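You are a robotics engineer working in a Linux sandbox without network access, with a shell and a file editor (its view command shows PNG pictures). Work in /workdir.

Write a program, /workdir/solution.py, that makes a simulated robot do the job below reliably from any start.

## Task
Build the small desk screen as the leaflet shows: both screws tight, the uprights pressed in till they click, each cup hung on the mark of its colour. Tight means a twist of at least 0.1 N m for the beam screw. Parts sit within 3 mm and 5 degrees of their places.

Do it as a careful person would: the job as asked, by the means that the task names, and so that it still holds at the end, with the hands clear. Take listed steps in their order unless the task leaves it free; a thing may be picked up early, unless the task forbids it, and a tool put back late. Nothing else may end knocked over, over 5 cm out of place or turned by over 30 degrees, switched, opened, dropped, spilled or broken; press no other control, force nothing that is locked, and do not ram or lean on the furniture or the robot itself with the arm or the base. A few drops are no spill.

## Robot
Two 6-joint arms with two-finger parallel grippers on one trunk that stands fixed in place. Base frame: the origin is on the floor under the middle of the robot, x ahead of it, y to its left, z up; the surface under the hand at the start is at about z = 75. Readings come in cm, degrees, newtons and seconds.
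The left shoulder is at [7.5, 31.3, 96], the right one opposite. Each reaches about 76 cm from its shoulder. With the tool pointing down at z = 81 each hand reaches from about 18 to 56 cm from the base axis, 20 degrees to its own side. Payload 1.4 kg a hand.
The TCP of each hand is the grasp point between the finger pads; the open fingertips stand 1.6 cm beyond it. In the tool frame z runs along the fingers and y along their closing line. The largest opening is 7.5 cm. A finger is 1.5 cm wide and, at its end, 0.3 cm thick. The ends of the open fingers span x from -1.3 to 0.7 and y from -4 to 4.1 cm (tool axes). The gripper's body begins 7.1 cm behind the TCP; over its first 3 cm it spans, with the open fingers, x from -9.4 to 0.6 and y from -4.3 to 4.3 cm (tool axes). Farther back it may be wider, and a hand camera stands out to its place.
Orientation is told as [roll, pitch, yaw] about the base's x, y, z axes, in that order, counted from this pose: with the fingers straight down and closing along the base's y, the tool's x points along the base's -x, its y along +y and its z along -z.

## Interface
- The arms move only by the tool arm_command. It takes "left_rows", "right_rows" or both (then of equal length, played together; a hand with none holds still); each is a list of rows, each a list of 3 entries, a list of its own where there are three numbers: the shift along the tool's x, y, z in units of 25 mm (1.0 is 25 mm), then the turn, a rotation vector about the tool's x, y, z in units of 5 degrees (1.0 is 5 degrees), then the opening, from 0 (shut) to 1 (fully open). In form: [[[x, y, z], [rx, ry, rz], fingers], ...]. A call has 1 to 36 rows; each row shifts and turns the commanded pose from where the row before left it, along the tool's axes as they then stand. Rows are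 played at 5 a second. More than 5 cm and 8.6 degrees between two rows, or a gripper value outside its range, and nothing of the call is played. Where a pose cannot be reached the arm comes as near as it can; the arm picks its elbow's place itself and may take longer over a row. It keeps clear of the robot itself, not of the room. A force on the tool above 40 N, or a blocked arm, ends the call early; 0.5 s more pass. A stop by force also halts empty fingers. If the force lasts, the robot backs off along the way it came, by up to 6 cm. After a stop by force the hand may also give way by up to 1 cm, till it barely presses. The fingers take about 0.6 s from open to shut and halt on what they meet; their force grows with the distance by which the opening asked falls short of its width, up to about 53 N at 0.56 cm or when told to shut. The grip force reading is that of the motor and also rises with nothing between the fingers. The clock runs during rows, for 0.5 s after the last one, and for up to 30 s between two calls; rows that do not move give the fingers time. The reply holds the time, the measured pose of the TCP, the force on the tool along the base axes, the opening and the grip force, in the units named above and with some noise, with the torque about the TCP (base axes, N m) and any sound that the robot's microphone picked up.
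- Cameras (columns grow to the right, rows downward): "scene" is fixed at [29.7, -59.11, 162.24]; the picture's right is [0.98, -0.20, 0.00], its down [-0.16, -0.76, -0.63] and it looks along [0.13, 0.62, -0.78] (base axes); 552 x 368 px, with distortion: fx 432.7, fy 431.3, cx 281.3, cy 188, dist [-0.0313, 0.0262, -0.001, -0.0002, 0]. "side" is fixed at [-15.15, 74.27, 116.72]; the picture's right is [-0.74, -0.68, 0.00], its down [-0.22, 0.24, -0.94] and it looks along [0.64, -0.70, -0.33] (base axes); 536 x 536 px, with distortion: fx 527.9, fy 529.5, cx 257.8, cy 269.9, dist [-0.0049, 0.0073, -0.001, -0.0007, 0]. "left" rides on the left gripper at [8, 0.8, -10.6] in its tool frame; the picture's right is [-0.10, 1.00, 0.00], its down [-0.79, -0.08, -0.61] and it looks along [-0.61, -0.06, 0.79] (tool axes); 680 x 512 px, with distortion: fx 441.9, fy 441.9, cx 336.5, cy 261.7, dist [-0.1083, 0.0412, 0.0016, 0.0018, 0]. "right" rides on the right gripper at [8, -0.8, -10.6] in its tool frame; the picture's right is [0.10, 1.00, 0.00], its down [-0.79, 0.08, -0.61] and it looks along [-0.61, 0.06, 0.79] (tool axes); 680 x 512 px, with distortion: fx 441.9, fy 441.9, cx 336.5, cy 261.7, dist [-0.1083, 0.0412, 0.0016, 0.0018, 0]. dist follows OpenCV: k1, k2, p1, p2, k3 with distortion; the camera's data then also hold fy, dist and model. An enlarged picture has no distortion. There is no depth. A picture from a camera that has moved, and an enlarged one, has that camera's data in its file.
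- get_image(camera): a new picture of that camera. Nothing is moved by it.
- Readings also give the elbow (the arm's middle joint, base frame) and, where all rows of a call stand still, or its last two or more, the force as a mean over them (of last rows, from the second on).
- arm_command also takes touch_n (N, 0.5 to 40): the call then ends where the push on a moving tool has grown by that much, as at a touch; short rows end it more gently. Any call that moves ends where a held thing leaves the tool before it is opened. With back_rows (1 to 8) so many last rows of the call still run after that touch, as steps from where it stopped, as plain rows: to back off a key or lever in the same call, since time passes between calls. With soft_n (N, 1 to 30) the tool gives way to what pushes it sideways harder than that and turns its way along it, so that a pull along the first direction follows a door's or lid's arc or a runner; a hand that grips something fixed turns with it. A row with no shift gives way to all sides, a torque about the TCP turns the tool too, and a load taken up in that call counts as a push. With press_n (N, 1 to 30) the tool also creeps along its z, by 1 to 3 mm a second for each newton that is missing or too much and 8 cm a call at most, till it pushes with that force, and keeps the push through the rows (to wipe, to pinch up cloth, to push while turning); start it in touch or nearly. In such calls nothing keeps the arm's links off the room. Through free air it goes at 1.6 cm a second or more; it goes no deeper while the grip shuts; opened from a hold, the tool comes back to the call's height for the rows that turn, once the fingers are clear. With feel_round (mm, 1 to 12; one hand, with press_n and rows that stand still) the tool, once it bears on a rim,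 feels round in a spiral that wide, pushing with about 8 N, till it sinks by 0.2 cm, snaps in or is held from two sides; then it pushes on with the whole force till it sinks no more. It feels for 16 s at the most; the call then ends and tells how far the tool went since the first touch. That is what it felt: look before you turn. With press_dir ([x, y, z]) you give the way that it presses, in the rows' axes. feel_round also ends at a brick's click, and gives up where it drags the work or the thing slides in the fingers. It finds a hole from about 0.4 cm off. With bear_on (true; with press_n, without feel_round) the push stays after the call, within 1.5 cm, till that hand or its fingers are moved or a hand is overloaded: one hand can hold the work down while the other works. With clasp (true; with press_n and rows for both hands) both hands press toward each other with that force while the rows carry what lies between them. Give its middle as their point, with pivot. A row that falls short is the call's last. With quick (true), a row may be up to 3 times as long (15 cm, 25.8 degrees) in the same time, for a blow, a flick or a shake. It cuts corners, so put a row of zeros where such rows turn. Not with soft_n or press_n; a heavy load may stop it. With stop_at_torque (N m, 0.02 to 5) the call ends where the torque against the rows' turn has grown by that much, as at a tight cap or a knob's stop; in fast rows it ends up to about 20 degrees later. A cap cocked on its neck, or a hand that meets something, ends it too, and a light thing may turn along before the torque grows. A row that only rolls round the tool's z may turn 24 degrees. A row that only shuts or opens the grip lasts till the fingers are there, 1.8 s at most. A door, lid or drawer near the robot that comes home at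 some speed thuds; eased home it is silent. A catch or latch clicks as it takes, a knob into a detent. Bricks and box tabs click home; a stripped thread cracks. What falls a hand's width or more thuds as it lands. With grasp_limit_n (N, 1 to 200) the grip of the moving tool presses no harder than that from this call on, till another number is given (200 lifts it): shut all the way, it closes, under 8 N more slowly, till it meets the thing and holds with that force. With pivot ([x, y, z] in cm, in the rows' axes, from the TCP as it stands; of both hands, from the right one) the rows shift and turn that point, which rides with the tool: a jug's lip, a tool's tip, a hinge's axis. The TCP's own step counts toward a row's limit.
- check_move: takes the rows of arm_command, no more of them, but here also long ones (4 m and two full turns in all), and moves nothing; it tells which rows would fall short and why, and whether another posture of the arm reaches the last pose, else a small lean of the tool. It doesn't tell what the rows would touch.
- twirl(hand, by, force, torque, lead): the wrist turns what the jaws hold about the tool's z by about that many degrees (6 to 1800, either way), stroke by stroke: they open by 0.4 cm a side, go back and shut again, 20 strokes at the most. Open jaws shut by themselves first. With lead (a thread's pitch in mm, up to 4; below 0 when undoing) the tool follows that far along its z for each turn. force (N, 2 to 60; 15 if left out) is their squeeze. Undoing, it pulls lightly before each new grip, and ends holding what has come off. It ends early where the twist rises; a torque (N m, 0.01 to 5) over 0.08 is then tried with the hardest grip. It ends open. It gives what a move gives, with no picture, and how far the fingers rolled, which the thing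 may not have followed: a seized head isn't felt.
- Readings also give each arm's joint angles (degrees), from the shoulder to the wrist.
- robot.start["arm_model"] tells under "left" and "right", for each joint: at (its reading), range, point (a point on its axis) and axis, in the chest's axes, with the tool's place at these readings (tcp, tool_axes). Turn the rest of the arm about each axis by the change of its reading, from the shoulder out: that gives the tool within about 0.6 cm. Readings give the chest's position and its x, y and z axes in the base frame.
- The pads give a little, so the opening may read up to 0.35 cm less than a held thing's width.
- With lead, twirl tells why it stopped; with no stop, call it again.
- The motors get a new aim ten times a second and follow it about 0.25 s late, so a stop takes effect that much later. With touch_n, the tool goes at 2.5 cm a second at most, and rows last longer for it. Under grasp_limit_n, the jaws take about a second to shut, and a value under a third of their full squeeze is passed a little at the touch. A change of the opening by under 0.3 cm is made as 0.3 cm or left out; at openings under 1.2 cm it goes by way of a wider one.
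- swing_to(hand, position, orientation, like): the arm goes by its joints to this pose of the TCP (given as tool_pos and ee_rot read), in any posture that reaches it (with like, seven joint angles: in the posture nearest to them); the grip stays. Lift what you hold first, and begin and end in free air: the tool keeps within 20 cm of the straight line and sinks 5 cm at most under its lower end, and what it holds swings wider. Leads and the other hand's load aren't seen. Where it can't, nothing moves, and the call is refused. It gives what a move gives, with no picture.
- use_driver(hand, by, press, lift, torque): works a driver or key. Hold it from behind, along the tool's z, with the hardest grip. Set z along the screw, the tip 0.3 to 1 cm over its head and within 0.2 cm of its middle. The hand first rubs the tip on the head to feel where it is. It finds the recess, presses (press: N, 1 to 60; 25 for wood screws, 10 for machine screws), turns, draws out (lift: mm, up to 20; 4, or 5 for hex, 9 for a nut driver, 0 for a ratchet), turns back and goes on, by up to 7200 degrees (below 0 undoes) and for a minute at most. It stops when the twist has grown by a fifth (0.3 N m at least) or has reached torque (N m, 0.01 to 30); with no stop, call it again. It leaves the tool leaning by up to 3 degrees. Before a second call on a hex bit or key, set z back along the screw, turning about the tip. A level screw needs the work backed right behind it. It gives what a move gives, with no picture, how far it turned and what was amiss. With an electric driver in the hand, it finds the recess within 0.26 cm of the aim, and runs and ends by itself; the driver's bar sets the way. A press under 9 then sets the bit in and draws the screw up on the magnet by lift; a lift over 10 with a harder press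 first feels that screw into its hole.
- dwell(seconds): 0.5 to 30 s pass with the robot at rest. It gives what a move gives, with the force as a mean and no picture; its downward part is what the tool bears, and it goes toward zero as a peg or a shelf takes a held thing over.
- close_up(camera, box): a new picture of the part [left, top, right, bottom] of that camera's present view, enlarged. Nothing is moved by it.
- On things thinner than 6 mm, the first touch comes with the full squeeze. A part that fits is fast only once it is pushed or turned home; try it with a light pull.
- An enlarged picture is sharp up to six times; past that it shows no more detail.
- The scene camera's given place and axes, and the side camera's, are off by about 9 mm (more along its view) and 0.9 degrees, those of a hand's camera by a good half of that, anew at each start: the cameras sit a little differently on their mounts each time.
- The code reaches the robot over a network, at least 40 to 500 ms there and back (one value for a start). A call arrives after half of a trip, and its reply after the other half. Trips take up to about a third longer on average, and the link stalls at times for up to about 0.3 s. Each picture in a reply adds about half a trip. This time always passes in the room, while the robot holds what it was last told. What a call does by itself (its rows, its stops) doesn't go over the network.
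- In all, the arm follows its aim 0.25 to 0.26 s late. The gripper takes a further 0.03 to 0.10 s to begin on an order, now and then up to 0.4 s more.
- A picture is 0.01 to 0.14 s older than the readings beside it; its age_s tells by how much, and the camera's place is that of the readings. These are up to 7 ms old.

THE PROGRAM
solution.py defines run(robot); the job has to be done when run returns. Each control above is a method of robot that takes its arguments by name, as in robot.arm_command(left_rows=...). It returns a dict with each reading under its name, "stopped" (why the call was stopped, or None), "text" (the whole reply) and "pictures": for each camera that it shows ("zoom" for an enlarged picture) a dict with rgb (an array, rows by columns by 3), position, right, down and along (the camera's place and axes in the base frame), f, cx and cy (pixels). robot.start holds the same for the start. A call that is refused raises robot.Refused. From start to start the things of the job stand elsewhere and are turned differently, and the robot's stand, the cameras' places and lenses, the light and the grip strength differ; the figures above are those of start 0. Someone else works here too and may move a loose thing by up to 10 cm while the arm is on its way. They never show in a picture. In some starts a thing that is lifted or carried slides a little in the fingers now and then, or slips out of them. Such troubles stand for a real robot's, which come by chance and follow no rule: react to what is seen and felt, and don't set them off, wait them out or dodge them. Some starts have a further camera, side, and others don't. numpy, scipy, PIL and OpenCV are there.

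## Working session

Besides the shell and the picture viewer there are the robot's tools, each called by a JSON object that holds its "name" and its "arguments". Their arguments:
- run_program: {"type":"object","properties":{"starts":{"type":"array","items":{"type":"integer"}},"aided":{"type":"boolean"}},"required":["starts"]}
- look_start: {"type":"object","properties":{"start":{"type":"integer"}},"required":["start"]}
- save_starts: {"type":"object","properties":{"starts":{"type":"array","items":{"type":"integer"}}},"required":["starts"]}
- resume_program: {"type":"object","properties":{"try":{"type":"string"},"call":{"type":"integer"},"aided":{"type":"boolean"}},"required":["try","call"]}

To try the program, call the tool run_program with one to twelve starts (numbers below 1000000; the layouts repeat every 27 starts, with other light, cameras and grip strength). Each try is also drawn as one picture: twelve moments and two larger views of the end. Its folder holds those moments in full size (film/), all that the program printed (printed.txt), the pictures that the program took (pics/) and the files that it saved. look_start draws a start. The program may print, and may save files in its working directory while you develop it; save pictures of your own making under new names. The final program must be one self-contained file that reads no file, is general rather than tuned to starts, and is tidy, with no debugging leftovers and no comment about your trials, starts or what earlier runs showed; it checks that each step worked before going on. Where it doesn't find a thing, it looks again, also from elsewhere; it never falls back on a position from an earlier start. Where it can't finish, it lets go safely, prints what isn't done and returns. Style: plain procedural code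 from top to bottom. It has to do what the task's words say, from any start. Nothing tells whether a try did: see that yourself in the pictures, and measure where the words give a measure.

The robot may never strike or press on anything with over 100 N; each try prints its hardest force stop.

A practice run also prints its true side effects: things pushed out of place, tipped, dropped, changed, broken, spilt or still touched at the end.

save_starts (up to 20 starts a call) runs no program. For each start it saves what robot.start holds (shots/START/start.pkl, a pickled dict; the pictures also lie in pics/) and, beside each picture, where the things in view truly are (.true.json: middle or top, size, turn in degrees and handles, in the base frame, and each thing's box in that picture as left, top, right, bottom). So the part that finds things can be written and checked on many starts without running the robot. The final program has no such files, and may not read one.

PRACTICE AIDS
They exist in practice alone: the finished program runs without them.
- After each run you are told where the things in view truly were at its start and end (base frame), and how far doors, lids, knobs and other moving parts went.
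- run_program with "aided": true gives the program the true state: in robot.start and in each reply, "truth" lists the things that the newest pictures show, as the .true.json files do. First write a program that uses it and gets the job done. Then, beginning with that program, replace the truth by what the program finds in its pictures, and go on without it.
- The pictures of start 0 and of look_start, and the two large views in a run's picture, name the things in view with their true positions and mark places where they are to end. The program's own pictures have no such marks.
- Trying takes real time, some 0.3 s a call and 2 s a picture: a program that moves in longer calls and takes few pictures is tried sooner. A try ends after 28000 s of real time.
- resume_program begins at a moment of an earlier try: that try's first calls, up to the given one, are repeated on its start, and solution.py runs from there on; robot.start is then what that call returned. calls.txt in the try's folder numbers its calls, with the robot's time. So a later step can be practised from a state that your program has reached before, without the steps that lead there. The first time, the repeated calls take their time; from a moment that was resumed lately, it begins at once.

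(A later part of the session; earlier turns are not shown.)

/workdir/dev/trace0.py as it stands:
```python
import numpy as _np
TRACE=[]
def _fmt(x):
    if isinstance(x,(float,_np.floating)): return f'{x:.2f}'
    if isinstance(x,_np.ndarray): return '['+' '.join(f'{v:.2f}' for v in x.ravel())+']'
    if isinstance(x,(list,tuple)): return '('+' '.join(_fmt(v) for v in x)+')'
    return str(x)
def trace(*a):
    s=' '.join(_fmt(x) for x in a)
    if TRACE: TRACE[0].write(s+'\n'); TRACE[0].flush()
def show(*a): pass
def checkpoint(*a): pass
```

```bash
cd /workdir/dev; wc -l *.py; cat geo.py shapes.py see.py
```

```text
   175 belief.py
   115 build.py
    61 devlib.py
    73 devrun.py
    42 e1.py
     4 ed.py
   219 find.py
   100 geo.py
   142 grasp.py
   173 handle.py
   107 haul.py
   107 kin.py
    21 lay.py
    67 look.py
    21 map.py
   147 mate.py
    12 mk.py
    24 mont.py
   145 move.py
    28 off.py
    21 offl.py
    15 ortho.py
   121 parts.py
   117 plan.py
    82 screw.py
   175 see.py
    93 shapes.py
   110 survey.py
    13 t1.py
    17 t10.py
    22 t11.py
    18 t12.py
    49 t13.py
    25 t14.py
    24 t15.py
    13 t16.py
    20 t17.py
    20 t2.py
    14 t3.py
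    12 t4.py
    27 t5.py
    13 t6.py
    14 t7.py
    25 t8.py
     9 t9.py
    12 trace0.py
     3 x1.py
    17 x2.py
  2884 total
from trace0 import *
from itertools import product

import cv2
import numpy as np
from scipy.sparse.csgraph import dijkstra
from scipy.spatial import ConvexHull
from scipy.spatial.transform import Rotation

# ---------------------------------------------------------------- geometry (cm, degrees)

HANDS = ("left", "right")
SIDE = {"left": 1, "right": -1}
OTHER = {"left": "right", "right": "left"}
TABLE = 75.0
X, Y, Z = np.eye(3)
DOWN = np.diag([-1.0, 1.0, -1.0])


def unit(v):
    return v / (np.linalg.norm(v, axis=-1, keepdims=True) + 1e-12)


def turn(axis, degrees):
    return cv2.Rodrigues(np.asarray(axis, float) * np.radians(degrees))[0]


def turn_vector(R):
    """The rotation vector of R, in degrees."""
    v = np.array([R[2, 1] - R[1, 2], R[0, 2] - R[2, 0], R[1, 0] - R[0, 1]]) / 2
    sine, cosine = np.linalg.norm(v), (np.trace(R) - 1) / 2
    if cosine < -0.99:
        return np.degrees(cv2.Rodrigues(np.ascontiguousarray(R))[0].ravel())
    return unit(v) * np.degrees(np.arctan2(sine, cosine))


def pose(R=np.eye(3), p=(0, 0, 0)):
    T = np.eye(4)
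    T[:3, :3], T[:3, 3] = R, p
    return T


def shift(x=0.0, y=0.0, z=0.0):
    return pose(p=(x, y, z))


def spin(axis, degrees):
    return pose(turn(axis, degrees))


def flat_pose(x, y, yaw, z=TABLE):
    return pose(turn(Z, yaw), (x, y, z))


def flat_poses(places):
    """The poses of any number of places (x, y, yaw)."""
    T, angle = np.zeros(places.shape[:-1] + (4, 4)) + np.eye(4), np.radians(places[..., 2])
    T[..., 0, 0], T[..., 0, 1], T[..., 1, 0], T[..., 1, 1] = np.cos(angle), -np.sin(angle), np.sin(angle), np.cos(angle)
    T[..., :2, 3] = places[..., :2]
    return T


def inverse(T):
    return pose(T[:3, :3].T, -T[:3, :3].T @ T[:3, 3])


def apply(T, points):
    return np.asarray(points, float) @ T[:3, :3].T + T[:3, 3]


def nudge(v):
    """The pose of a small motion: three shifts, then a rotation vector."""
    return pose(turn(v[3:], 1.0), v[:3])


def gap(A, B):
    """The small motion, in A's axes, that leads from A to B."""
    D = inverse(A) @ B
    return np.r_[D[:3, 3], turn_vector(D[:3, :3])]


def carry_over(T):
    """The matrix that tells a small motion of frame T in the axes that T is given in."""
    R, p = T[:3, :3], T[:3, 3]
    A = np.zeros((6, 6))
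    A[:3, :3] = A[3:, 3:] = R
    A[:3, 3:] = np.radians(np.cross(p, R.T).T)
    return A


def yaw_of(T):
    return np.degrees(np.arctan2(T[1, 0], T[0, 0]))


def tilt_of(T):
    return np.degrees(np.arccos(np.clip(T[2, 2], -1, 1)))


def wrap(degrees, period=360.0):
    return (degrees + period / 2) % period - period / 2
from geo import *
# ---------------------------------------------------------------- outlines of things
# An outline is a table of edge points: core point, tangent, the normals of the two faces that
# meet there, the rounding radius, a weight and the point's number along its edge.

STEP = 0.1


def edge_rows(points, tangent, first, second, radius, weight):
    rows = np.zeros((len(points), 15))
    rows[:, 3:6], rows[:, 6:9], rows[:, 9:12] = tangent, first, second
    rows[:, 0:3] = points - radius * (rows[:, 6:9] + rows[:, 9:12])
    rows[:, 12], rows[:, 13], rows[:, 14] = radius, weight, np.arange(len(points)) - len(points) // 2
    return rows


def line(a, b, first=Z, second=Z, radius=0.0, weight=1.0):
    a, b = np.array(a, float), np.array(b, float)
    length = np.linalg.norm(b - a)
    half = max(0, int((length / 2 - radius - 0.06) / STEP))
    along = length / 2 + STEP * np.arange(-half, half + 1)
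    return edge_rows(a + along[:, None] * unit(b - a), unit(b - a), first, second, radius, weight)


def ring(centre, size, face=Z, hole=False, radius=0.0, weight=1.0, arc=(0, 360)):
    count = max(4, int(max(48 / 360, np.radians(size) / STEP) * (arc[1] - arc[0])))
    angle = np.radians(arc[0] + (np.arange(count) + 0.5) / count * (arc[1] - arc[0]))
    out = np.c_[np.cos(angle), np.sin(angle), 0 * angle]
    return edge_rows(centre + size * out, np.cross(Z, out), face, -out if hole else out, radius, weight)


def rod(x, y, size, low, high, weight=1.0):
    rows = line((x, y, low), (x, y, high), 0 * Z, 0 * Z, 0.0, weight)
    rows[:, 12] = size
    return np.vstack([rows, rows * np.r_[np.ones(12), -1, 1, 1]])


def block_edges(low, high, radius=0.0, base=1.0):
    ends, rows = np.array([low, high], float), []
    for axis in range(3):
        u, v = (axis + 1) % 3, (axis + 2) % 3
        for i, j in ((0, 0), (0, 1), (1, 0), (1, 1)):
            a, b = ends.copy()
            a[u] = b[u] = ends[i, u]
            a[v] = b[v] = ends[j, v]
            weight = base if axis != 2 and a[2] == low[2] else 1.0
            rows.append(line(a, b, np.eye(3)[u] * (2 * i - 1), np.eye(3)[v] * (2 * j - 1), radius, weight))
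    return np.vstack(rows)


def rounded_rim(x, y, corner, z, face=Z, radius=0.0, weight=1.0, hole=False):
    """The rim of a rectangle with round corners that spans the ranges x and y at height z."""
    rows, out = [], -1 if hole else 1
    for i, sign in enumerate((-1, 1)):
        rows.append(line((x[0] + corner, y[i], z), (x[1] - corner, y[i], z), face, out * sign * Y, radius, weight))
        rows.append(line((x[i], y[0] + corner, z), (x[i], y[1] - corner, z), face, out * sign * X, radius, weight))
    if corner > 0.3:
        for k, (i, j) in enumerate(((1, 1), (0, 1), (0, 0), (1, 0))):
            centre = np.array([x[i] + corner * (1 - 2 * i), y[j] + corner * (1 - 2 * j), z])
            rows.append(ring(centre, corner, face, hole, radius, weight, (90 * k, 90 * k + 90)))
    return np.vstack(rows)


def box(low, high, cuts=()):
    """A convex solid: a box, from which planes may cut something off."""
    return np.array(low, float), np.array(high, float), np.reshape(cuts, (-1, 4))


def drum(x, y, size, low, high):
    out = np.array([turn(Z, 22.5 * k)[0] for k in range(16)])
    return box((x - size, y - size, low), (x + size, y + size, high), np.c_[out, -out @ (x, y, 0) - 0.98 * size])


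def hull(points, swell):
    cuts = np.unique(ConvexHull(points).equations.round(4), axis=0) - [0, 0, 0, swell]
    return box(points.min(0) - swell, points.max(0) + swell, cuts)


def solid_distance(points, low, high, cuts):
    beyond = np.maximum(low - points, points - high)
    distance = np.linalg.norm(np.maximum(beyond, 0), axis=-1) + np.minimum(beyond.max(-1), 0)
    return np.maximum(distance, (points @ cuts[:, :3].T + cuts[:, 3]).max(-1)) if len(cuts) else distance


def patch(colour, low, high, weight=1.0):
    """Points spread through a box that should all show one colour."""
    spread = (np.arange(1, 17)[:, None] * [0.618034, 0.414214, 0.732051]) % 1
    return colour, np.array(low) + spread * (np.array(high) - low), weight


def shape(solids, edges, patches=(), period=360):
    """A thing's solids, outline and colours; it looks the same after a turn by period (0: any turn)."""
    return {"solids": solids, "edges": np.vstack(edges), "patches": patches, "period": period}
from shapes import *
# ---------------------------------------------------------------- fitting an outline to pictures

DIRECTIONS = 12


def make_view(picture):
    """A picture with its lens, and for each edge direction the distance to the nearest such edge."""
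    rgb = picture["rgb"].astype(np.float32)
    level = np.log(cv2.GaussianBlur(rgb, (0, 0), 1.2) + 0.25 * rgb.mean() + 2)
    gx = cv2.Sobel(level, cv2.CV_32F, 1, 0, scale=1 / 8)
    gy = cv2.Sobel(level, cv2.CV_32F, 0, 1, scale=1 / 8)
    channel = (gx * gx + gy * gy).argmax(2)[..., None]
    gx, gy = np.take_along_axis(gx, channel, 2)[..., 0], np.take_along_axis(gy, channel, 2)[..., 0]
    floor = max(0.006, 2.2 * np.percentile(np.hypot(gx, gy)[::3, ::3], 35))
    edges = cv2.Canny((gx * 2e4).astype(np.int16), (gy * 2e4).astype(np.int16), floor * 2e4, floor * 4e4, L2gradient=True) > 0
    angle = np.arctan2(gy, gx) * DIRECTIONS / np.pi
    reach = [cv2.distanceTransform((~(edges & (abs(wrap(angle - k, DIRECTIONS)) < 1.1))).astype(np.uint8), cv2.DIST_L2, 3)
             for k in range(DIRECTIONS)]
    return {"smooth": cv2.GaussianBlur(rgb, (0, 0), 0.8), "reach": np.minimum(reach, 250).astype(np.uint8),
            "floor": floor, "dark": 0.25 * rgb.mean() + 2, "f": np.array([picture["f"], picture.get("fy", picture["f"])]),
            "centre": np.array([picture["cx"], picture["cy"]]), "dist": np.array(picture.get("dist", np.zeros(5))),
            "size": np.array(rgb.shape[1::-1])}


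def project(view, points):
    """Pixels of points given in the camera's axes."""
    k1, k2, p1, p2, _ = view["dist"]
    depth = np.maximum(points[..., 2], 0.5)
    x, y = np.clip(points[..., 0] / depth, -3, 3), np.clip(points[..., 1] / depth, -3, 3)
    rr = x * x + y * y
    bend = 1 + k1 * rr + k2 * rr * rr
    return np.stack([x * bend + 2 * p1 * x * y + p2 * (rr + 2 * x * x),
                     y * bend + p1 * (rr + 2 * y * y) + 2 * p2 * x * y], -1) * view["f"] + view["centre"]


def hidden(points, solids):
    """Which points a solid hides from the camera; solids are (pose, low corner, high corner, cuts)."""
    covered, length = np.zeros(len(points), bool), np.linalg.norm(points, axis=1)
    for T, low, high, cuts in solids:
        middle, size = apply(T, (low + high) / 2), np.linalg.norm(high - low) / 2
        along = np.clip(points @ middle / length, 0, length)
        near = np.flatnonzero((middle @ middle - along * (2 * points @ middle / length - along) < size ** 2) & ~covered)
        if len(near):
            planes = np.vstack([np.c_[np.eye(3), 0.02 - high], np.c_[-np.eye(3), low + 0.02], cuts]) @ inverse(T)
            rate = points[near] @ planes[:, :3].T + 1e-12
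            meet = -planes[:, 3] / rate
            enter, leave = np.where(rate < 0, meet, 0).max(1), np.where(rate > 0, meet, 1).min(1)
            covered[near] = (np.minimum(leave, 1) - np.maximum(enter, 0)) * length[near] > 0.15
    return covered


def in_picture(view, points, border=4):
    at = project(view, points)
    return (points[..., 2] > 3) & (at > border).all(-1) & (at < view["size"] - 1 - border).all(-1)


def visible_edges(view, outline, T, solids, spacing=4.0, border=4):
    """Edge points of an outline at pose T (in the camera's axes) that the picture should show."""
    rows = outline["edges"]
    eye = inverse(T)[:3, 3]
    sight = eye - rows[:, :3]
    distance = np.linalg.norm(sight, axis=1)
    sight /= distance[:, None]
    across = np.cross(rows[:, 3:6], sight)
    pixels = STEP * view["f"][0] * np.linalg.norm(across, axis=1) / distance
    stride = np.minimum(2 ** np.ceil(np.log2(np.maximum(spacing / (pixels + 1e-6), 1))), 32)
    first, second = (rows[:, 6:9] * sight).sum(1), (rows[:, 9:12] * sight).sum(1)
    round_side = ~rows[:, 6:9].any(1)
    keep = (rows[:, 14] % stride == 0) & (round_side | (np.maximum(first, second) > 0.04))
    corner = unit(rows[:, 6:9] + rows[:, 9:12])
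    rim = round_side | (np.minimum(first, second) < 0)
    out = unit(across) * np.where((across * corner).sum(1) < 0, -1, 1)[:, None]
    local = (rows[:, :3] + rows[:, 12:13] * np.where(rim[:, None], out, corner))[keep]
    rows, rim = rows[keep], rim[keep]
    points = apply(T, local)
    keep = in_picture(view, points, border)
    keep[keep] = ~hidden(points[keep], [(T,) + s for s in outline["solids"]] + solids)
    weight = rows[:, 13] * np.where(rim | (rows[:, 12] < 0.05), 1.0, 0.3)
    return {"local": local[keep], "tangent": rows[keep, 3:6], "weight": weight[keep]}


def edge_pixels(view, edges, T):
    """Where the edge points fall, their normals there, and how the pixels follow a small motion of T."""
    local, R = edges["local"], T[:3, :3]
    points = apply(T, local)
    at = project(view, points)
    along = unit(project(view, points + 0.01 * edges["tangent"] @ R.T) - at)
    moves = np.concatenate([np.broadcast_to(np.eye(3), (len(local), 3, 3)),
                            np.radians(np.cross(np.eye(3), local[:, None, :]))], 1) @ R.T
    slope = (project(view, points[:, None, :] + 0.001 * moves) - at[:, None, :]) / 0.001
    return at, np.c_[-along[:, 1], along[:, 0]], slope, points[:, 2]


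def edge_misses(view, at, normal):
    """Distance from each pixel to the nearest edge of the picture that runs the same way."""
    direction = np.round(np.arctan2(normal[..., 1], normal[..., 0]) * DIRECTIONS / np.pi).astype(int) % DIRECTIONS
    u, v = np.moveaxis(np.clip(at + 0.5, 0, view["size"] - 1).astype(int), -1, 0)
    return view["reach"][direction, v, u].astype(np.float32)


def search_pose(view, outline, T, cover, solids, rng):
    """Try many poses round T, spread as its covariance says, and narrow in on the best."""
    root = np.linalg.cholesky(cover + 1e-9 * np.eye(6))
    edges = visible_edges(view, outline, T, solids, 5.0)
    if len(edges["local"]) < 8:
        return T
    pick = rng.permutation(len(edges["local"]))[:300]
    edges = {key: value[pick] for key, value in edges.items()}
    at, normal, slope, _ = edge_pixels(view, edges, T)
    slope = np.einsum("ij,nik->jnk", root, slope).astype(np.float32)
    weight = edges["weight"] / edges["weight"].sum()
    spread = np.sqrt((slope ** 2).sum(2).mean(1).sum())
    if spread < 1.0:
        return T
    tries, heat = rng.normal(size=(3000, 6)) * 1.2, 1.0
    for width in np.geomspace(max(spread / 4, 2.0), 1.3, 7):
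        moved = at + np.tensordot(tries.astype(np.float32), slope, 1)
        score = (1 / (1 + (edge_misses(view, moved, normal) / width) ** 2)) @ weight - 0.004 * (tries ** 2).sum(1)
        order = np.argsort(-score)
        best, heat = tries[order[:60]], heat * 0.65
        parents = best[(rng.random(900) ** 2 * 60).astype(int)]
        sizes = np.linalg.svd(slope.reshape(6, -1) / np.sqrt(len(at)), full_matrices=False)
        steps = np.minimum(0.6, width / (sizes[1] + 1e-6)) * rng.normal(size=(900, 6)) * rng.uniform(0.2, 1, (900, 1))
        tries = np.vstack([best, parents + steps @ sizes[0].T])
    return T @ nudge(root @ best[0])


def find_edges(view, at, normal, reach):
    """For each point, the offset along its normal of the likeliest edge, and whether there is one."""
    offsets = np.arange(-2 * reach - 3, 2 * reach + 3.1) / 2
    along = np.c_[normal[:, 1], -normal[:, 0]]
    strip = at[:, None, :] + offsets[None, :, None] * normal[:, None, :]
    profile = sum(cv2.remap(view["smooth"], (strip + k * along[:, None, :]).astype(np.float32), None, cv2.INTER_CUBIC,
                            borderMode=cv2.BORDER_REPLICATE) for k in (-1.5, 0, 1.5)) / 3
    slope = np.linalg.norm(profile[:, 4:] - profile[:, :-4], axis=2) / 2 / np.sqrt(3)
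    contrast = slope / (profile[:, 2:-2].mean(2) + view["dark"]) / view["floor"]
    before, here, after = slope[:, :-2], slope[:, 1:-1], slope[:, 2:]
    peak = (here >= before) & (here > after) & (contrast[:, 1:-1] > 0.8)
    place = offsets[3:-3] + 0.25 * (before - after) / np.minimum(before - 2 * here + after, -1e-6)
    merit = peak * np.minimum(contrast[:, 1:-1], 6) ** 0.5 * np.exp(-0.5 * (offsets[3:-3] / (0.5 * reach)) ** 2)
    best, index = merit.argmax(1), np.arange(len(at))
    return place[index, best], peak[index, best], np.minimum(contrast[:, 1:-1][index, best] / 3, 1)


def refine_pose(views, outline, T, prior, cover, solids):
    """Pull the outline onto the edges of pictures taken from one place.

    Gives the pose, what the pictures say about it (a matrix and a vector of information),
    the share of the outline that was found, and the number of points looked for.
    """
    belief = np.linalg.inv(cover + 1e-9 * np.eye(6))
    for stage, reach in enumerate((4, 4, 3, 2, 2)):
        if stage in (0, 2):
            shown = [(view, visible_edges(view, outline, T, solids)) for view in views]
        matrix, vector, found, sought, count = np.zeros((6, 6)), np.zeros(6), 0.0, 1e-9, 0
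        for view, edges in shown:
            if len(edges["local"]) < 4:
                continue
            at, normal, slope, depth = edge_pixels(view, edges, T)
            scale = view["f"][0] / depth
            offset, there, sharp = find_edges(view, at, normal, int(reach * np.clip(np.median(scale) / 40, 1, 2)))
            rows = np.einsum("nik,nk->ni", slope, normal)
            error = np.hypot(0.35, 0.012 * scale)
            width = np.maximum(0.4 * reach, 2 * error)
            weight = edges["weight"] * there * sharp / (1 + (offset / width) ** 2) ** 2 / error ** 2
            weight *= np.minimum(0.25, 3.3 / scale)
            matrix += rows.T @ (rows * weight[:, None])
            vector += rows.T @ (offset * weight)
            found += edges["weight"] @ (there & (abs(offset) < np.maximum(1.2, 2.5 * error)))
            sought += edges["weight"].sum()
            count += len(at)
        step = np.linalg.solve(matrix + belief, vector + belief @ gap(T, prior))
        T, vector = T @ nudge(step), vector - matrix @ step
    return T, matrix, vector, found / sought, count
```

```bash
cd /workdir/dev; cat kin.py parts.py belief.py
```

```text
from see import *
# ---------------------------------------------------------------- the arms' geometry

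BASE = {"left": np.array([6.0, 30.0, 96.0]), "right": np.array([6.0, -30.0, 96.0])}
LINKS = np.array([[0, 0, 0], [2, 0, 0], [0, 0, 26.4], [24.5, 0, 6], [0, 0, -7.4], [0, 0, 0]])
AXES = [2, 1, 1, 1, 0, 2]
ZEROS = np.array([0, 0, 90, 90, 0, 0])
FLANGE = pose(DOWN, (-4.4, 0, -16.63))
LOWEST = np.array([-140, -80, 0, -88, -88, -118])
HIGHEST = np.array([140, 118, 160, 88, 88, 118])
MASSES = [(1, (0, 0, 13), 1.0), (2, (14, 0, 5), 0.9), (3, (0, 0, -5), 0.4), (4, (0, 0, 0), 0.3), (6, (-3, 0, -9), 0.8)]
GIVE = [0, 0.04, 0.08, 0.37, 0.71]
FINGER_EDGES = [(-1, [(0.666, 0.388, 1.322), (0.691, 0.803, -1.14), (0.705, 2.542, -5.354), (0.683, 2.561, -6.247)]),
                (-1, [(0.527, 0.073, 1.668), (-0.675, 0.028, 1.452), (-4.519, 0.225, -2.992)]),
                (1, [(0.654, 0.277, 1.41), (0.682, 0.712, -1.135), (0.669, 2.31, -4.931), (0.425, 2.485, -6.505)]),
                (1, [(0.344, -0.044, 1.906), (-1.248, -0.071, 0.695), (-4.667, 0.158, -3.113)]),
                (1, [(0.747, -3.091, -6.349), (0.679, 2.467, -6.29)])]
FINGER_WAIST = [(0.7, 0, -1.14), (0.7, 0.78, -1.14), (-2.9, 0, -1.14), (-2.9, 0.4, -1.14)]
FINGER_TIP = [(0.68, 0, 1.65), (-0.75, 0, 1.65), (0.68, 0.33, 1.65), (-0.75, 0.3, 1.65)]
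FINGER_ROOT = [(0.7, 0, -6.3), (0.7, 2.55, -5.2), (0.7, 2.55, -6.3), (-9.4, 0, -6.3), (-9.4, 0.5, -6.3), (-7.5, 0, -5.3)]
FINGER_PIECES = {side: [hull(np.array(FINGER_WAIST + end) * [1, side, 1], 0.1) for end in (FINGER_TIP, FINGER_ROOT)] for side in (-1, 1)}
FINGER_SPHERES = [(0.5, 1.47, 0.17), (-0.6, 1.47, 0.17), (0.45, 0.5, 0.26), (-0.5, 0.5, 0.24), (-1.35, 0.5, 0.22),
                  (0.35, -0.8, 0.37), (-1, -0.8, 0.33), (-2.3, -0.8, 0.3), (0.1, -2.4, 0.65), (-1.9, -2.4, 0.5),
                  (-3.6, -2.4, 0.4), (-0.2, -4.1, 1.0), (-3, -4.1, 0.8), (-5.3, -4.1, 0.6), (-0.5, -5.6, 1.3),
                  (-3.5, -5.6, 1.0), (-6.3, -5.6, 0.9), (-8.7, -5.8, 0.7)]
ARM_SPHERES = ([(6, x, y, -8.2, 1.9) for x in (-1.2, -4.4, -7.6) for y in (-2.8, 0, 2.8)]
               + [(6, -4.4, 0, -12, 3.5), (6, -4.4, 0, -16.6, 3.5), (6, 2, 0, -12, 1), (6, 5, 0, -12, 1.2), (6, 8.7, 0, -11.6, 2.4)]
               + [(3, 0, 0, 0, 4), (3, 0, 0, -4, 3.5), (3, 6.5, 0, -7.4, 4.2), (2, 0, 0, 0, 5)]
               + [(2, x, 0, 6, 3) for x in (2, 6, 10, 14, 18, 21)] + [(1, 0, 0, z, 3.5) for z in (4, 10, 16, 21)])


def link_frames(hand, angles):
    """The frames of the six joints and of the tool, for any number of sets of joint angles."""
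    angles = np.radians(np.asarray(angles, float) - ZEROS)
    T, frames = pose(p=BASE[hand]), []
    for j, axis in enumerate(AXES):
        step = np.zeros(angles.shape[:-1] + (4, 4)) + pose(p=LINKS[j])
        u, v, c, s = (axis + 1) % 3, (axis + 2) % 3, np.cos(angles[..., j]), np.sin(angles[..., j])
        step[..., u, u], step[..., u, v], step[..., v, u], step[..., v, v] = c, -s, s, c
        T = T @ step
        frames.append(T)
    return frames + [T @ FLANGE]


def joints_for(hand, T):
    """Joint angles that put the tool at T (any number of poses), and how far the arm is from stretched."""
    x, z = T[..., :3, 0], T[..., :3, 2]
    wrist = T[..., :3, 3] - 16.63 * z - 4.4 * x - BASE[hand]
    first = np.arctan2(wrist[..., 1], wrist[..., 0])
    out = np.stack([np.cos(first), np.sin(first), 0 * first], -1)
    side = np.cross(Z, out)
    pitch = np.arctan2(-(z * out).sum(-1), -z[..., 2])
    reach, rise = (wrist * out).sum(-1) - 2 + 7.4 * np.sin(pitch), wrist[..., 2] + 7.4 * np.cos(pitch)
    upper, fore, span = 26.4, np.hypot(24.5, 6), np.hypot(reach, rise)
    bend = np.arccos(np.clip((span ** 2 - upper ** 2 - fore ** 2) / (2 * upper * fore), -1, 1))
    second = np.arctan2(reach, rise) - np.arctan2(fore * np.sin(bend), upper + fore * np.cos(bend))
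    third = bend + np.arctan2(6, 24.5)
    fifth = np.arcsin(np.clip((z * side).sum(-1), -1, 1))
    axle = out * np.cos(pitch)[..., None] - Z * np.sin(pitch)[..., None]
    sixth = np.arctan2((np.cross(axle, x) * z).sum(-1), -(axle * x).sum(-1))
    angles = np.degrees(np.stack([first, second, third, pitch + np.pi - second - third, fifth, sixth], -1))
    return angles, upper + fore - span


def sag(hand, angles):
    """How far the links hang below what the motors read, by their own weight."""
    frames, droop = link_frames(hand, angles), np.zeros(np.shape(angles))
    for link, point, mass in MASSES:
        place = frames[link][..., :3, :] @ np.r_[point, 1]
        for j in range(1, min(link + 1, 5)):
            lever = np.cross(Z, place - frames[j][..., :3, 3])
            droop[..., j] += GIVE[j] * 0.0981 * mass * (lever * frames[j][..., :3, AXES[j]]).sum(-1)
    return droop


def camera_mount(hand):
    along = unit(np.array([-0.6093, -0.0598 * SIDE[hand], 0.7907]))
    right = np.array([-0.0976 * SIDE[hand], 0.9952, 0])
    right = unit(right - along * (right @ along))
    return pose(np.c_[right, np.cross(along, right), along], (7.955, 0.782 * SIDE[hand], -10.63))


def finger_outline(hand, width):
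    edges = []
    for side, corners in FINGER_EDGES:
        corners = (np.array(corners) + [0, width / 2, 0]) * [1, side * SIDE[hand], 1]
        edges += [line(a, b, X, X) for a, b in zip(corners, corners[1:])]
    return shape([], edges)


def body_solids(frames, width, with_camera):
    """The parts of an arm that may hide something from a camera."""
    tool = frames[6]
    solids = [(tool @ shift(y=side * width / 2),) + piece for side in (-1, 1) for piece in FINGER_PIECES[side]]
    solids += [(tool,) + box((-9.4, -6.4, -10.1), (0.85, 6.4, -6.15))]
    if with_camera:
        solids += [(tool,) + drum(-4.4, 0, 3.2, -20, -10), (tool,) + box((-2, -2.6, -13.5), (10.7, 2.6, -9.7)),
                   (frames[3],) + box((-3.5, -3.5, -11), (10, 3.5, 3.5)), (frames[2],) + box((-4, -3, 2), (24, 3, 9))]
    return solids


def body_spheres(frames, width):
    """Centres and radii of spheres that enclose an arm, the more loosely the farther from its fingertips."""
    fingers = [(6, x, side * (width / 2 + r), z, r) for x, z, r in FINGER_SPHERES for side in (-1, 1)]
    table = np.array(fingers + ARM_SPHERES)
    centres = [frames[k][..., None, :3, :3] @ table[table[:, 0] == k, 1:4, None] + frames[k][..., None, :3, 3:] for k in (6, 3, 2, 1)]
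    return np.concatenate(centres, -3)[..., 0], table[:, 4] + np.where(table[:, 0] == 6, np.clip(-table[:, 3] / 12, 0, 0.7), 0.8)
from kin import *
# ---------------------------------------------------------------- the parts of the kit
# Each part has its origin in the middle of the face that it rests on; long parts lie along x.
# The screen's front is on the foot's -y side, and a cup's hook points along the cup's +y.

STUD, POST, MARK = 10.0, 17.2, 10.5
CUPS = {"pen": (2.3, 3.35, 8.9), "clip": (2.5, 3.35, 5.4), "note": (2.9, 3.15, 6.9)}
HOOK = 2.67
SPACERS, SCREWS, UPRIGHTS = ("spacer 1", "spacer 2"), ("screw 1", "screw 2"), ("upright 1", "upright 2")
SLATS = ("brown slat", "beige slat", "teal slat")
FITTINGS = {"screw 1": (7.26, -1.5, 3), "screw 2": (3.26, -1.5, 3), "upright 1": (-0.26, 1.5, 2.8), "upright 2": (-6.26, 1.5, 2.8)}


def end_patches(colour, near, far, half, z):
    """Patches on the top of a long part: one all along it and one at each end."""
    return [patch(colour, (a, -half, z), (b, half, z)) for a, b in ((-far, far), (-far, -near), (near, far))]


def foot_shape():
    mark = [(-1.36, -2.64, 0.8), (1.36, -2.64, 0.8), (0, -4.6, 0.8)]
    edges = [rounded_rim((-17, 17), (-5.04, 5.04), 1.57, 0.8, Z, 0.2), rounded_rim((-17, 17), (-5.04, 5.04), 1.57, 0, -Z, 0.2, 0.3)]
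    edges += [line(mark[i], mark[i - 1]) for i in range(3)]
    for x in (-STUD, STUD):
        edges += [rod(x, 0, 0.6, 0.8, 4.7, 0.5), ring((x, 0, 4.8), 0.6, radius=0.1), ring((x, 0, 4.8), 0.25, hole=True)]
    patches = [patch("dark", (-16, -4, 0.8), (16, 4, 0.8)), patch("yellow", (-0.3, -3.7, 0.8), (0.3, -3.0, 0.8), 0.2)]
    return shape([box((-17, -5, 0), (17, 5, 0.8))] + [drum(x, 0, 0.6, 0, 4.8) for x in (-STUD, STUD)], edges, patches)


def spacer_shape():
    edges = [ring((0, 0, 3), 2.6), ring((0, 0, 0), 2.6, -Z, radius=0.2, weight=0.5), rod(0, 0, 2.6, 0, 3)]
    return shape([drum(0, 0, 2.6, 0, 3)], edges, [patch("white", (-1.7, -1.7, 3), (1.7, 1.7, 3))], 0)


def beam_shape():
    low, high = (-19, -2, 0), (19, 2, 2.4)
    holes = [ring((s * x, 0, 2.4), size, hole=True) for s in (-1, 1) for x, size in ((POST, 0.705), (STUD, 0.34))]
    return shape([box(low, high)], [block_edges(low, high, 0.025, 0.4)] + holes, end_patches("grey", 11, 16, 1.5, 2.4), 180)


def screw_shape():
    edges = [ring((0, 0, 0.41), 0.43), ring((0, 0, 0.29), 0.55, weight=0.5), ring((0, 0, 0), 0.55, -Z), rod(0, 0, 0.55, 0, 0.3),
             rod(0, 0, 0.29, -1.95, 0), ring((0, 0, -2), 0.29, -Z, radius=0.1)]
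    solids = [drum(0, 0, 0.55, 0, 0.29), drum(0, 0, 0.43, 0, 0.41), drum(0, 0, 0.29, -2, 0)]
    return shape(solids, edges, [patch("grey", (-0.3, -0.3, 0.4), (0.3, 0.3, 0.4))], 0)


def upright_shape():
    base, peg = ((-1.39, -1.025, 0), (1.39, 1.025, 0.75)), ((-0.65, -0.65, -1.8), (0.65, 0.65, 0))
    flanges = [((-1.39, -1.025, 0.75), (1.39, -0.645, 14)), ((-1.39, 0.645, 0.75), (1.39, 1.025, 14))]
    solids = [box(*block) for block in flanges + [base, peg]] + [box((-0.38, -0.7, 0), (0.38, 0.7, 14.1)), drum(0, 0, 0.4, 14, 15.2)]
    edges = np.vstack([block_edges(*block, 0.03) for block in flanges + [base, peg]])
    edges = [edges[edges[:, 2] < 13.9], rod(0, 0, 0.405, 14.3, 15.15), ring((0, 0, 15.3), 0.405, radius=0.2)]
    for a, b in product((-1, 1), repeat=2):
        edges.append(line((a * 0.38, b * 0.645, 0.8), (a * 0.38, b * 0.645, 14), a * X, -b * Y, weight=0.5))
        edges.append(line((-1.39, a * 0.85 + b * 0.17, 14.2), (1.39, a * 0.85 + b * 0.17, 14.2), Z, b * Y, 0.16))
    return shape(solids, edges, [patch("slate", (-0.5, 0, 1), (0.5, 0, 13))], 180)


def slat_shape(colour):
    low, high = (-16.68, -0.6, 0), (16.68, 0.6, 4.4)
    return shape([box(low, high)], [block_edges(low, high, 0.11, 0.6)], end_patches(colour, 13.5, 16.3, 0.15, 4.4), 180)


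def rail_shape():
    low, high = (-19, -1.1, 0), (19, 1.1, 1.4)
    edges = [block_edges(low, high, 0.0, 0.4)] + [ring((x, 0, 1.4), 0.466, hole=True) for x in (-POST, POST)]
    edges += [line((x + side, -1.1, 1.4), (x + side, 1.1, 1.4)) for x in (-MARK, 0, MARK) for side in (-2.2, 2.2)]
    patches = [patch(colour, (x - 1.7, -0.7, 1.4), (x + 1.7, 0.7, 1.4)) for colour, x in (("blue", -MARK), ("yellow", 0), ("red", MARK))]
    return shape([box(low, high)], edges, patches)


def cup_shape(name, colour):
    half, length, top = CUPS[name]
    back, rim = length - HOOK, top - 0.4
    plate, lip = ((-1.5, back - 0.25, top - 0.35), (1.5, length, top)), ((-1.5, length - 0.25, top - 2), (1.5, length, top))
    bumper = (-1.15, back, 0.3), (1.15, back + 0.5, 1)
    edges = [rounded_rim((-half, half), (-length, back), 0.57, rim, Z, 0.05),
             rounded_rim((0.3 - half, half - 0.3), (0.3 - length, back - 0.3), 0.4, rim, Z, 0.05, 0.5, True),
             rounded_rim((-half, half), (-length, back), 0.57, 0, -Z, 0.37, 0.4)]
    edges += [line((s * half, y, 0), (s * half, y, rim), s * X, out, 0.57) for s in (-1, 1) for y, out in ((-length, -Y), (back, Y))]
    for low, high in (plate, lip, bumper):
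        rows = block_edges(low, high, 0.02)
        seam = (abs(rows[:, 1] - length + 0.25) < 0.05) & (rows[:, 2] > top - 0.1) & (abs(rows[:, 3]) > 0.9)
        edges.append(rows[~seam])
    solids = [box(*plate), box(*lip), box(*bumper), box((0.3 - half, 0.3 - length, 0), (half - 0.3, back - 0.3, 0.4))]
    solids += [box((0.4 - half, y, 0), (half - 0.4, y + 0.28, rim)) for y in (-length, back - 0.28)]
    solids += [box((x, 0.4 - length, 0), (x + 0.28, back - 0.4, rim)) for x in (-half, half - 0.28)]
    return shape(solids, edges, [patch(colour, (0.8 - half, 0.8 - length, 1), (half - 0.8, back - 0.8, rim)),
                                 patch(colour, (-1, back, top), (1, length - 0.4, top), 0.5)])


def block_shape():
    low, high = (-9.26, -4.02, 0), (9.26, 4.02, 2.2)
    return shape([box(low, high)], [block_edges(low, high, 0.05, 0.4)], [patch("wood", (1.5, -3.5, 2.2), (8.8, 3.5, 2.2))], 180)


SHAPES = {"foot": foot_shape(), "beam": beam_shape(), "rail": rail_shape(), "block": block_shape(),
          "pen": cup_shape("pen", "blue"), "clip": cup_shape("clip", "yellow"), "note": cup_shape("note", "red"),
          "teal slat": slat_shape("teal"), "brown slat": slat_shape("brown"), "beige slat": slat_shape("beige"),
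          "upright 1": upright_shape(), "upright 2": upright_shape(), "spacer 1": spacer_shape(), "spacer 2": spacer_shape(),
          "screw 1": screw_shape(), "screw 2": screw_shape()}
REST = [box((-10, -5.5, -0.6), (10, 5.5, 0))] + [box((x - 0.9, -5.5, 0), (x + 0.9, 5.5, 1.4)) for x in (-9, 9)]

# Where each part belongs, in the foot's axes.
SEATS = {"spacer 1": shift(-STUD, 0, 0.8), "spacer 2": shift(STUD, 0, 0.8), "beam": shift(z=3.8),
         "screw 1": shift(-STUD, 0, 6.2), "screw 2": shift(STUD, 0, 6.2), "upright 1": shift(-POST, 0, 6.2), "upright 2": shift(POST, 0, 6.2),
         "brown slat": shift(z=6.93), "beige slat": shift(z=11.33), "teal slat": shift(z=15.73), "rail": shift(z=20.4)}
SEATS.update({name: shift(x, 1.46 - CUPS[name][1], 22.15 - CUPS[name][2]) for name, x in (("pen", -MARK), ("clip", 0), ("note", MARK))})


def group_shape(base, riders):
    """The shape of a thing together with the parts that stand on it, each at its offset."""
    members = [(SHAPES[name], np.array(offset)) for name, offset in {base: (0, 0, 0), **riders}.items()]
    solids = [box(low + offset, high + offset) for part, offset in members for low, high, _ in part["solids"]]
    patches = SHAPES[base]["patches"][:1] + [(colour, spots + offset, 0.5) for part, offset in members[1:]
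                                             for colour, spots, _ in part["patches"][:1] if np.ptp(spots) > 2]
    return shape(solids, [part["edges"] + np.r_[offset, np.zeros(12)] for part, offset in members], patches)


def kind_of(name):
    return "slat" if name in SLATS else "cup" if name in CUPS else name.split()[0]
from parts import *
# ---------------------------------------------------------------- what the robot believes
# One Kalman filter holds the errors of both arms and the place of every thing. A place is told
# in the axes of the thing's carrier: the room (None), a hand, or another thing.

PLAY = np.array([0.16, 0.04, 0.03, 0.04, 0.11, 0.1])
SLACK = np.array([0.1, 0.05, 0.06, 0.09, 0.09, 0.09])
ARM_DOUBT = {"offset": [0.3, 0.5, 0.5, 1.8, 1.8, 2.2], "base": [0.9, 0.4, 0.2, 0.2, 0.45, 0.1],
             "mount": [0.36, 0.36, 0.48, 0.3, 0.3, 0.3], "slack": SLACK}
KEYS = [(hand, part) for hand in HANDS for part in ARM_DOUBT] + list(SHAPES) + ["group"]
SLOT = {key: slice(6 * i, 6 * i + 6) for i, key in enumerate(KEYS)}
COVER = np.zeros((6 * len(KEYS), 6 * len(KEYS)))
ARM, PLACE, CARRIER = {}, {}, {}
RANDOM = np.random.default_rng(1)


def read_joints(reply, hand):
    """The joint angles of a reply, sharpened by its finer reading of the tool's pose."""
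    roll, pitch, yaw = reply[hand + "_ee_rot"]
    tool = pose(turn(Z, yaw) @ turn(Y, pitch) @ turn(X, roll) @ DOWN, reply[hand + "_tool_pos"])
    q, side = reply[hand + "_joint angles"], SIDE[hand]
    angles = np.array([-side * q[0], q[1], q[3], q[4], side * (q[5] - 90), side * q[6]])
    frames = link_frames(hand, angles)
    rates, weight = joint_rates(frames, frames[6]), 1 / np.repeat([0.012, 0.05], 3) ** 2
    return angles + np.linalg.solve(rates.T @ (rates * weight[:, None]) + np.eye(6) / 0.04 ** 2, rates.T @ (weight * gap(frames[6], tool)))


def joint_rates(frames, T):
    """How frame T moves, in its own axes, for one degree of each joint."""
    return np.array([carry_over(inverse(T) @ frame)[:, 3 + axis] for frame, axis in zip(frames, AXES)]).T


def begin_belief(reply):
    COVER[:] = 0
    PLACE.clear()
    CARRIER.clear()
    for hand in HANDS:
        ARM[hand] = {"read": read_joints(reply, hand), "width": reply[hand + "_opening"], "play": np.zeros(6),
                     "offset": np.array([0, 0.3, -0.15, 0, 0, 0]), "slack": np.zeros(6),
                     "base": nudge(np.array([0, 0, -0.17, 0, -1, 0])), "mount": camera_mount(hand)}
        for part, doubt in ARM_DOUBT.items():
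            loosen((hand, part), doubt)


def arm_base(hand):
    return shift(*BASE[hand]) @ ARM[hand]["base"] @ shift(*-BASE[hand])


def arm_frames(hand, read=None):
    """Where the links and the tool truly are at these joint readings."""
    arm = ARM[hand]
    read = arm["read"] if read is None else read
    frames = link_frames(hand, read + arm["offset"] + arm["slack"] + arm["play"] + sag(hand, read))
    return [arm_base(hand) @ frame for frame in frames]


def reading_for(hand, T):
    """The joint readings at which the tool truly is at T, and the degrees of room that the joints have there."""
    arm = ARM[hand]
    angles, stretch = joints_for(hand, inverse(arm_base(hand)) @ T)
    angles = angles - arm["offset"] - arm["slack"] - arm["play"]
    read = angles - sag(hand, angles - sag(hand, angles))
    return read, np.minimum(np.minimum(read - LOWEST, HIGHEST - read).min(-1), 15 * stretch)


def arm_has_moved(hand, read):
    """Take a new reading; the links lag in their play, and what was learnt of this posture fades."""
    arm, slot = ARM[hand], SLOT[hand, "slack"]
    change = read - arm["read"]
    arm["read"], arm["play"] = read, np.clip(arm["play"] - change, -PLAY, PLAY)
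    kept = np.exp(-abs(change).max() / 10 - np.minimum(abs(change), 0.5) * 10 * PLAY)
    arm["slack"] = arm["slack"] * kept
    COVER[slot] *= kept[:, None]
    COVER[:, slot] *= kept
    loosen((hand, "slack"), SLACK * np.sqrt(1 - kept ** 2))


def where(key):
    """The pose of a thing or a hand in the room."""
    if key is None or key in HANDS:
        return arm_frames(key)[6] if key else np.eye(4)
    return where(CARRIER[key]) @ PLACE[key]


def camera_pose(hand):
    return where(hand) @ ARM[hand]["mount"]


def error_rates(key):
    """How a thing or a hand moves, in the room's axes, with each of the filter's errors."""
    rates = np.zeros((6, len(COVER)))
    if key in HANDS:
        rates[:, SLOT[key, "offset"]] = rates[:, SLOT[key, "slack"]] = joint_rates(arm_frames(key), np.eye(4))
        rates[:, SLOT[key, "base"]] = carry_over(shift(*BASE[key]) @ ARM[key]["base"])
    elif key:
        rates = error_rates(CARRIER[key])
        rates[:, SLOT[key]] = carry_over(where(key))
    return rates


def relative_rates(name, carrier):
    return carry_over(inverse(where(name))) @ (error_rates(name) - error_rates(carrier))


def loosen(key, doubt):
    COVER[SLOT[key], SLOT[key]] += np.diag(np.square(doubt))


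def flat_slip(name, slide, twist):
    """The covariance of a thing's sliding and turning on what it stands on."""
    spread = np.kron(np.eye(2), where(name)[:3, :3].T) * [slide, slide, 0.01, 0.02, 0.02, twist]
    return spread @ spread.T


def grip_slip(name, slide, twist):
    """The covariance of a thing's sliding and turning between the fingers."""
    spread = carry_over(inverse(PLACE[name])) * [slide, slide / 5, slide, twist / 3, twist, twist / 5]
    return spread @ spread.T


def loosen_flat(name, slide, twist):
    COVER[SLOT[name], SLOT[name]] += flat_slip(name, slide, twist)


def forget(name):
    COVER[SLOT[name]] = COVER[:, SLOT[name]] = 0
    PLACE.pop(name, None)
    CARRIER.pop(name, None)


def believe(name, carrier, place, doubt):
    forget(name)
    PLACE[name], CARRIER[name] = place, carrier
    loosen(name, doubt)


def attach(name, carrier):
    """From now on the thing rides with another carrier."""
    rates = relative_rates(name, carrier)
    PLACE[name], CARRIER[name] = inverse(where(carrier)) @ where(name), carrier
    COVER[SLOT[name]] = rates @ COVER
    COVER[:, SLOT[name]] = COVER @ rates.T


def relabel(name, likeness):
    """Give a thing other axes, in which it looks the same."""
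    rates, PLACE[name] = carry_over(inverse(likeness)), PLACE[name] @ likeness
    COVER[SLOT[name]] = rates @ COVER[SLOT[name]]
    COVER[:, SLOT[name]] = COVER[:, SLOT[name]] @ rates.T


def learn(rates, matrix, vector):
    """Take in a measurement, given as information about the motion that these rates describe."""
    spread = COVER @ rates.T
    gain = spread @ np.linalg.inv(np.eye(6) + matrix @ rates @ spread)
    change = gain @ vector
    COVER[:] -= gain @ matrix @ spread.T
    COVER[:] = (COVER + COVER.T) / 2
    for name in PLACE:
        PLACE[name] = PLACE[name] @ nudge(change[SLOT[name]])
    for hand, arm in ARM.items():
        for part in ("offset", "slack"):
            arm[part] = arm[part] + change[SLOT[hand, part]]
        for part in ("base", "mount"):
            arm[part] = arm[part] @ nudge(change[SLOT[hand, part]])


def suppose(name, carrier, place, doubt):
    """Take in that a thing is near this place on a carrier, as its fit or its support demands."""
    matrix = np.diag(1 / np.square(doubt))
    learn(relative_rates(name, carrier), matrix, matrix @ gap(where(name), where(carrier) @ place))


def held_by(hand):
    return next((name for name in PLACE if CARRIER[name] == hand), None)
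```

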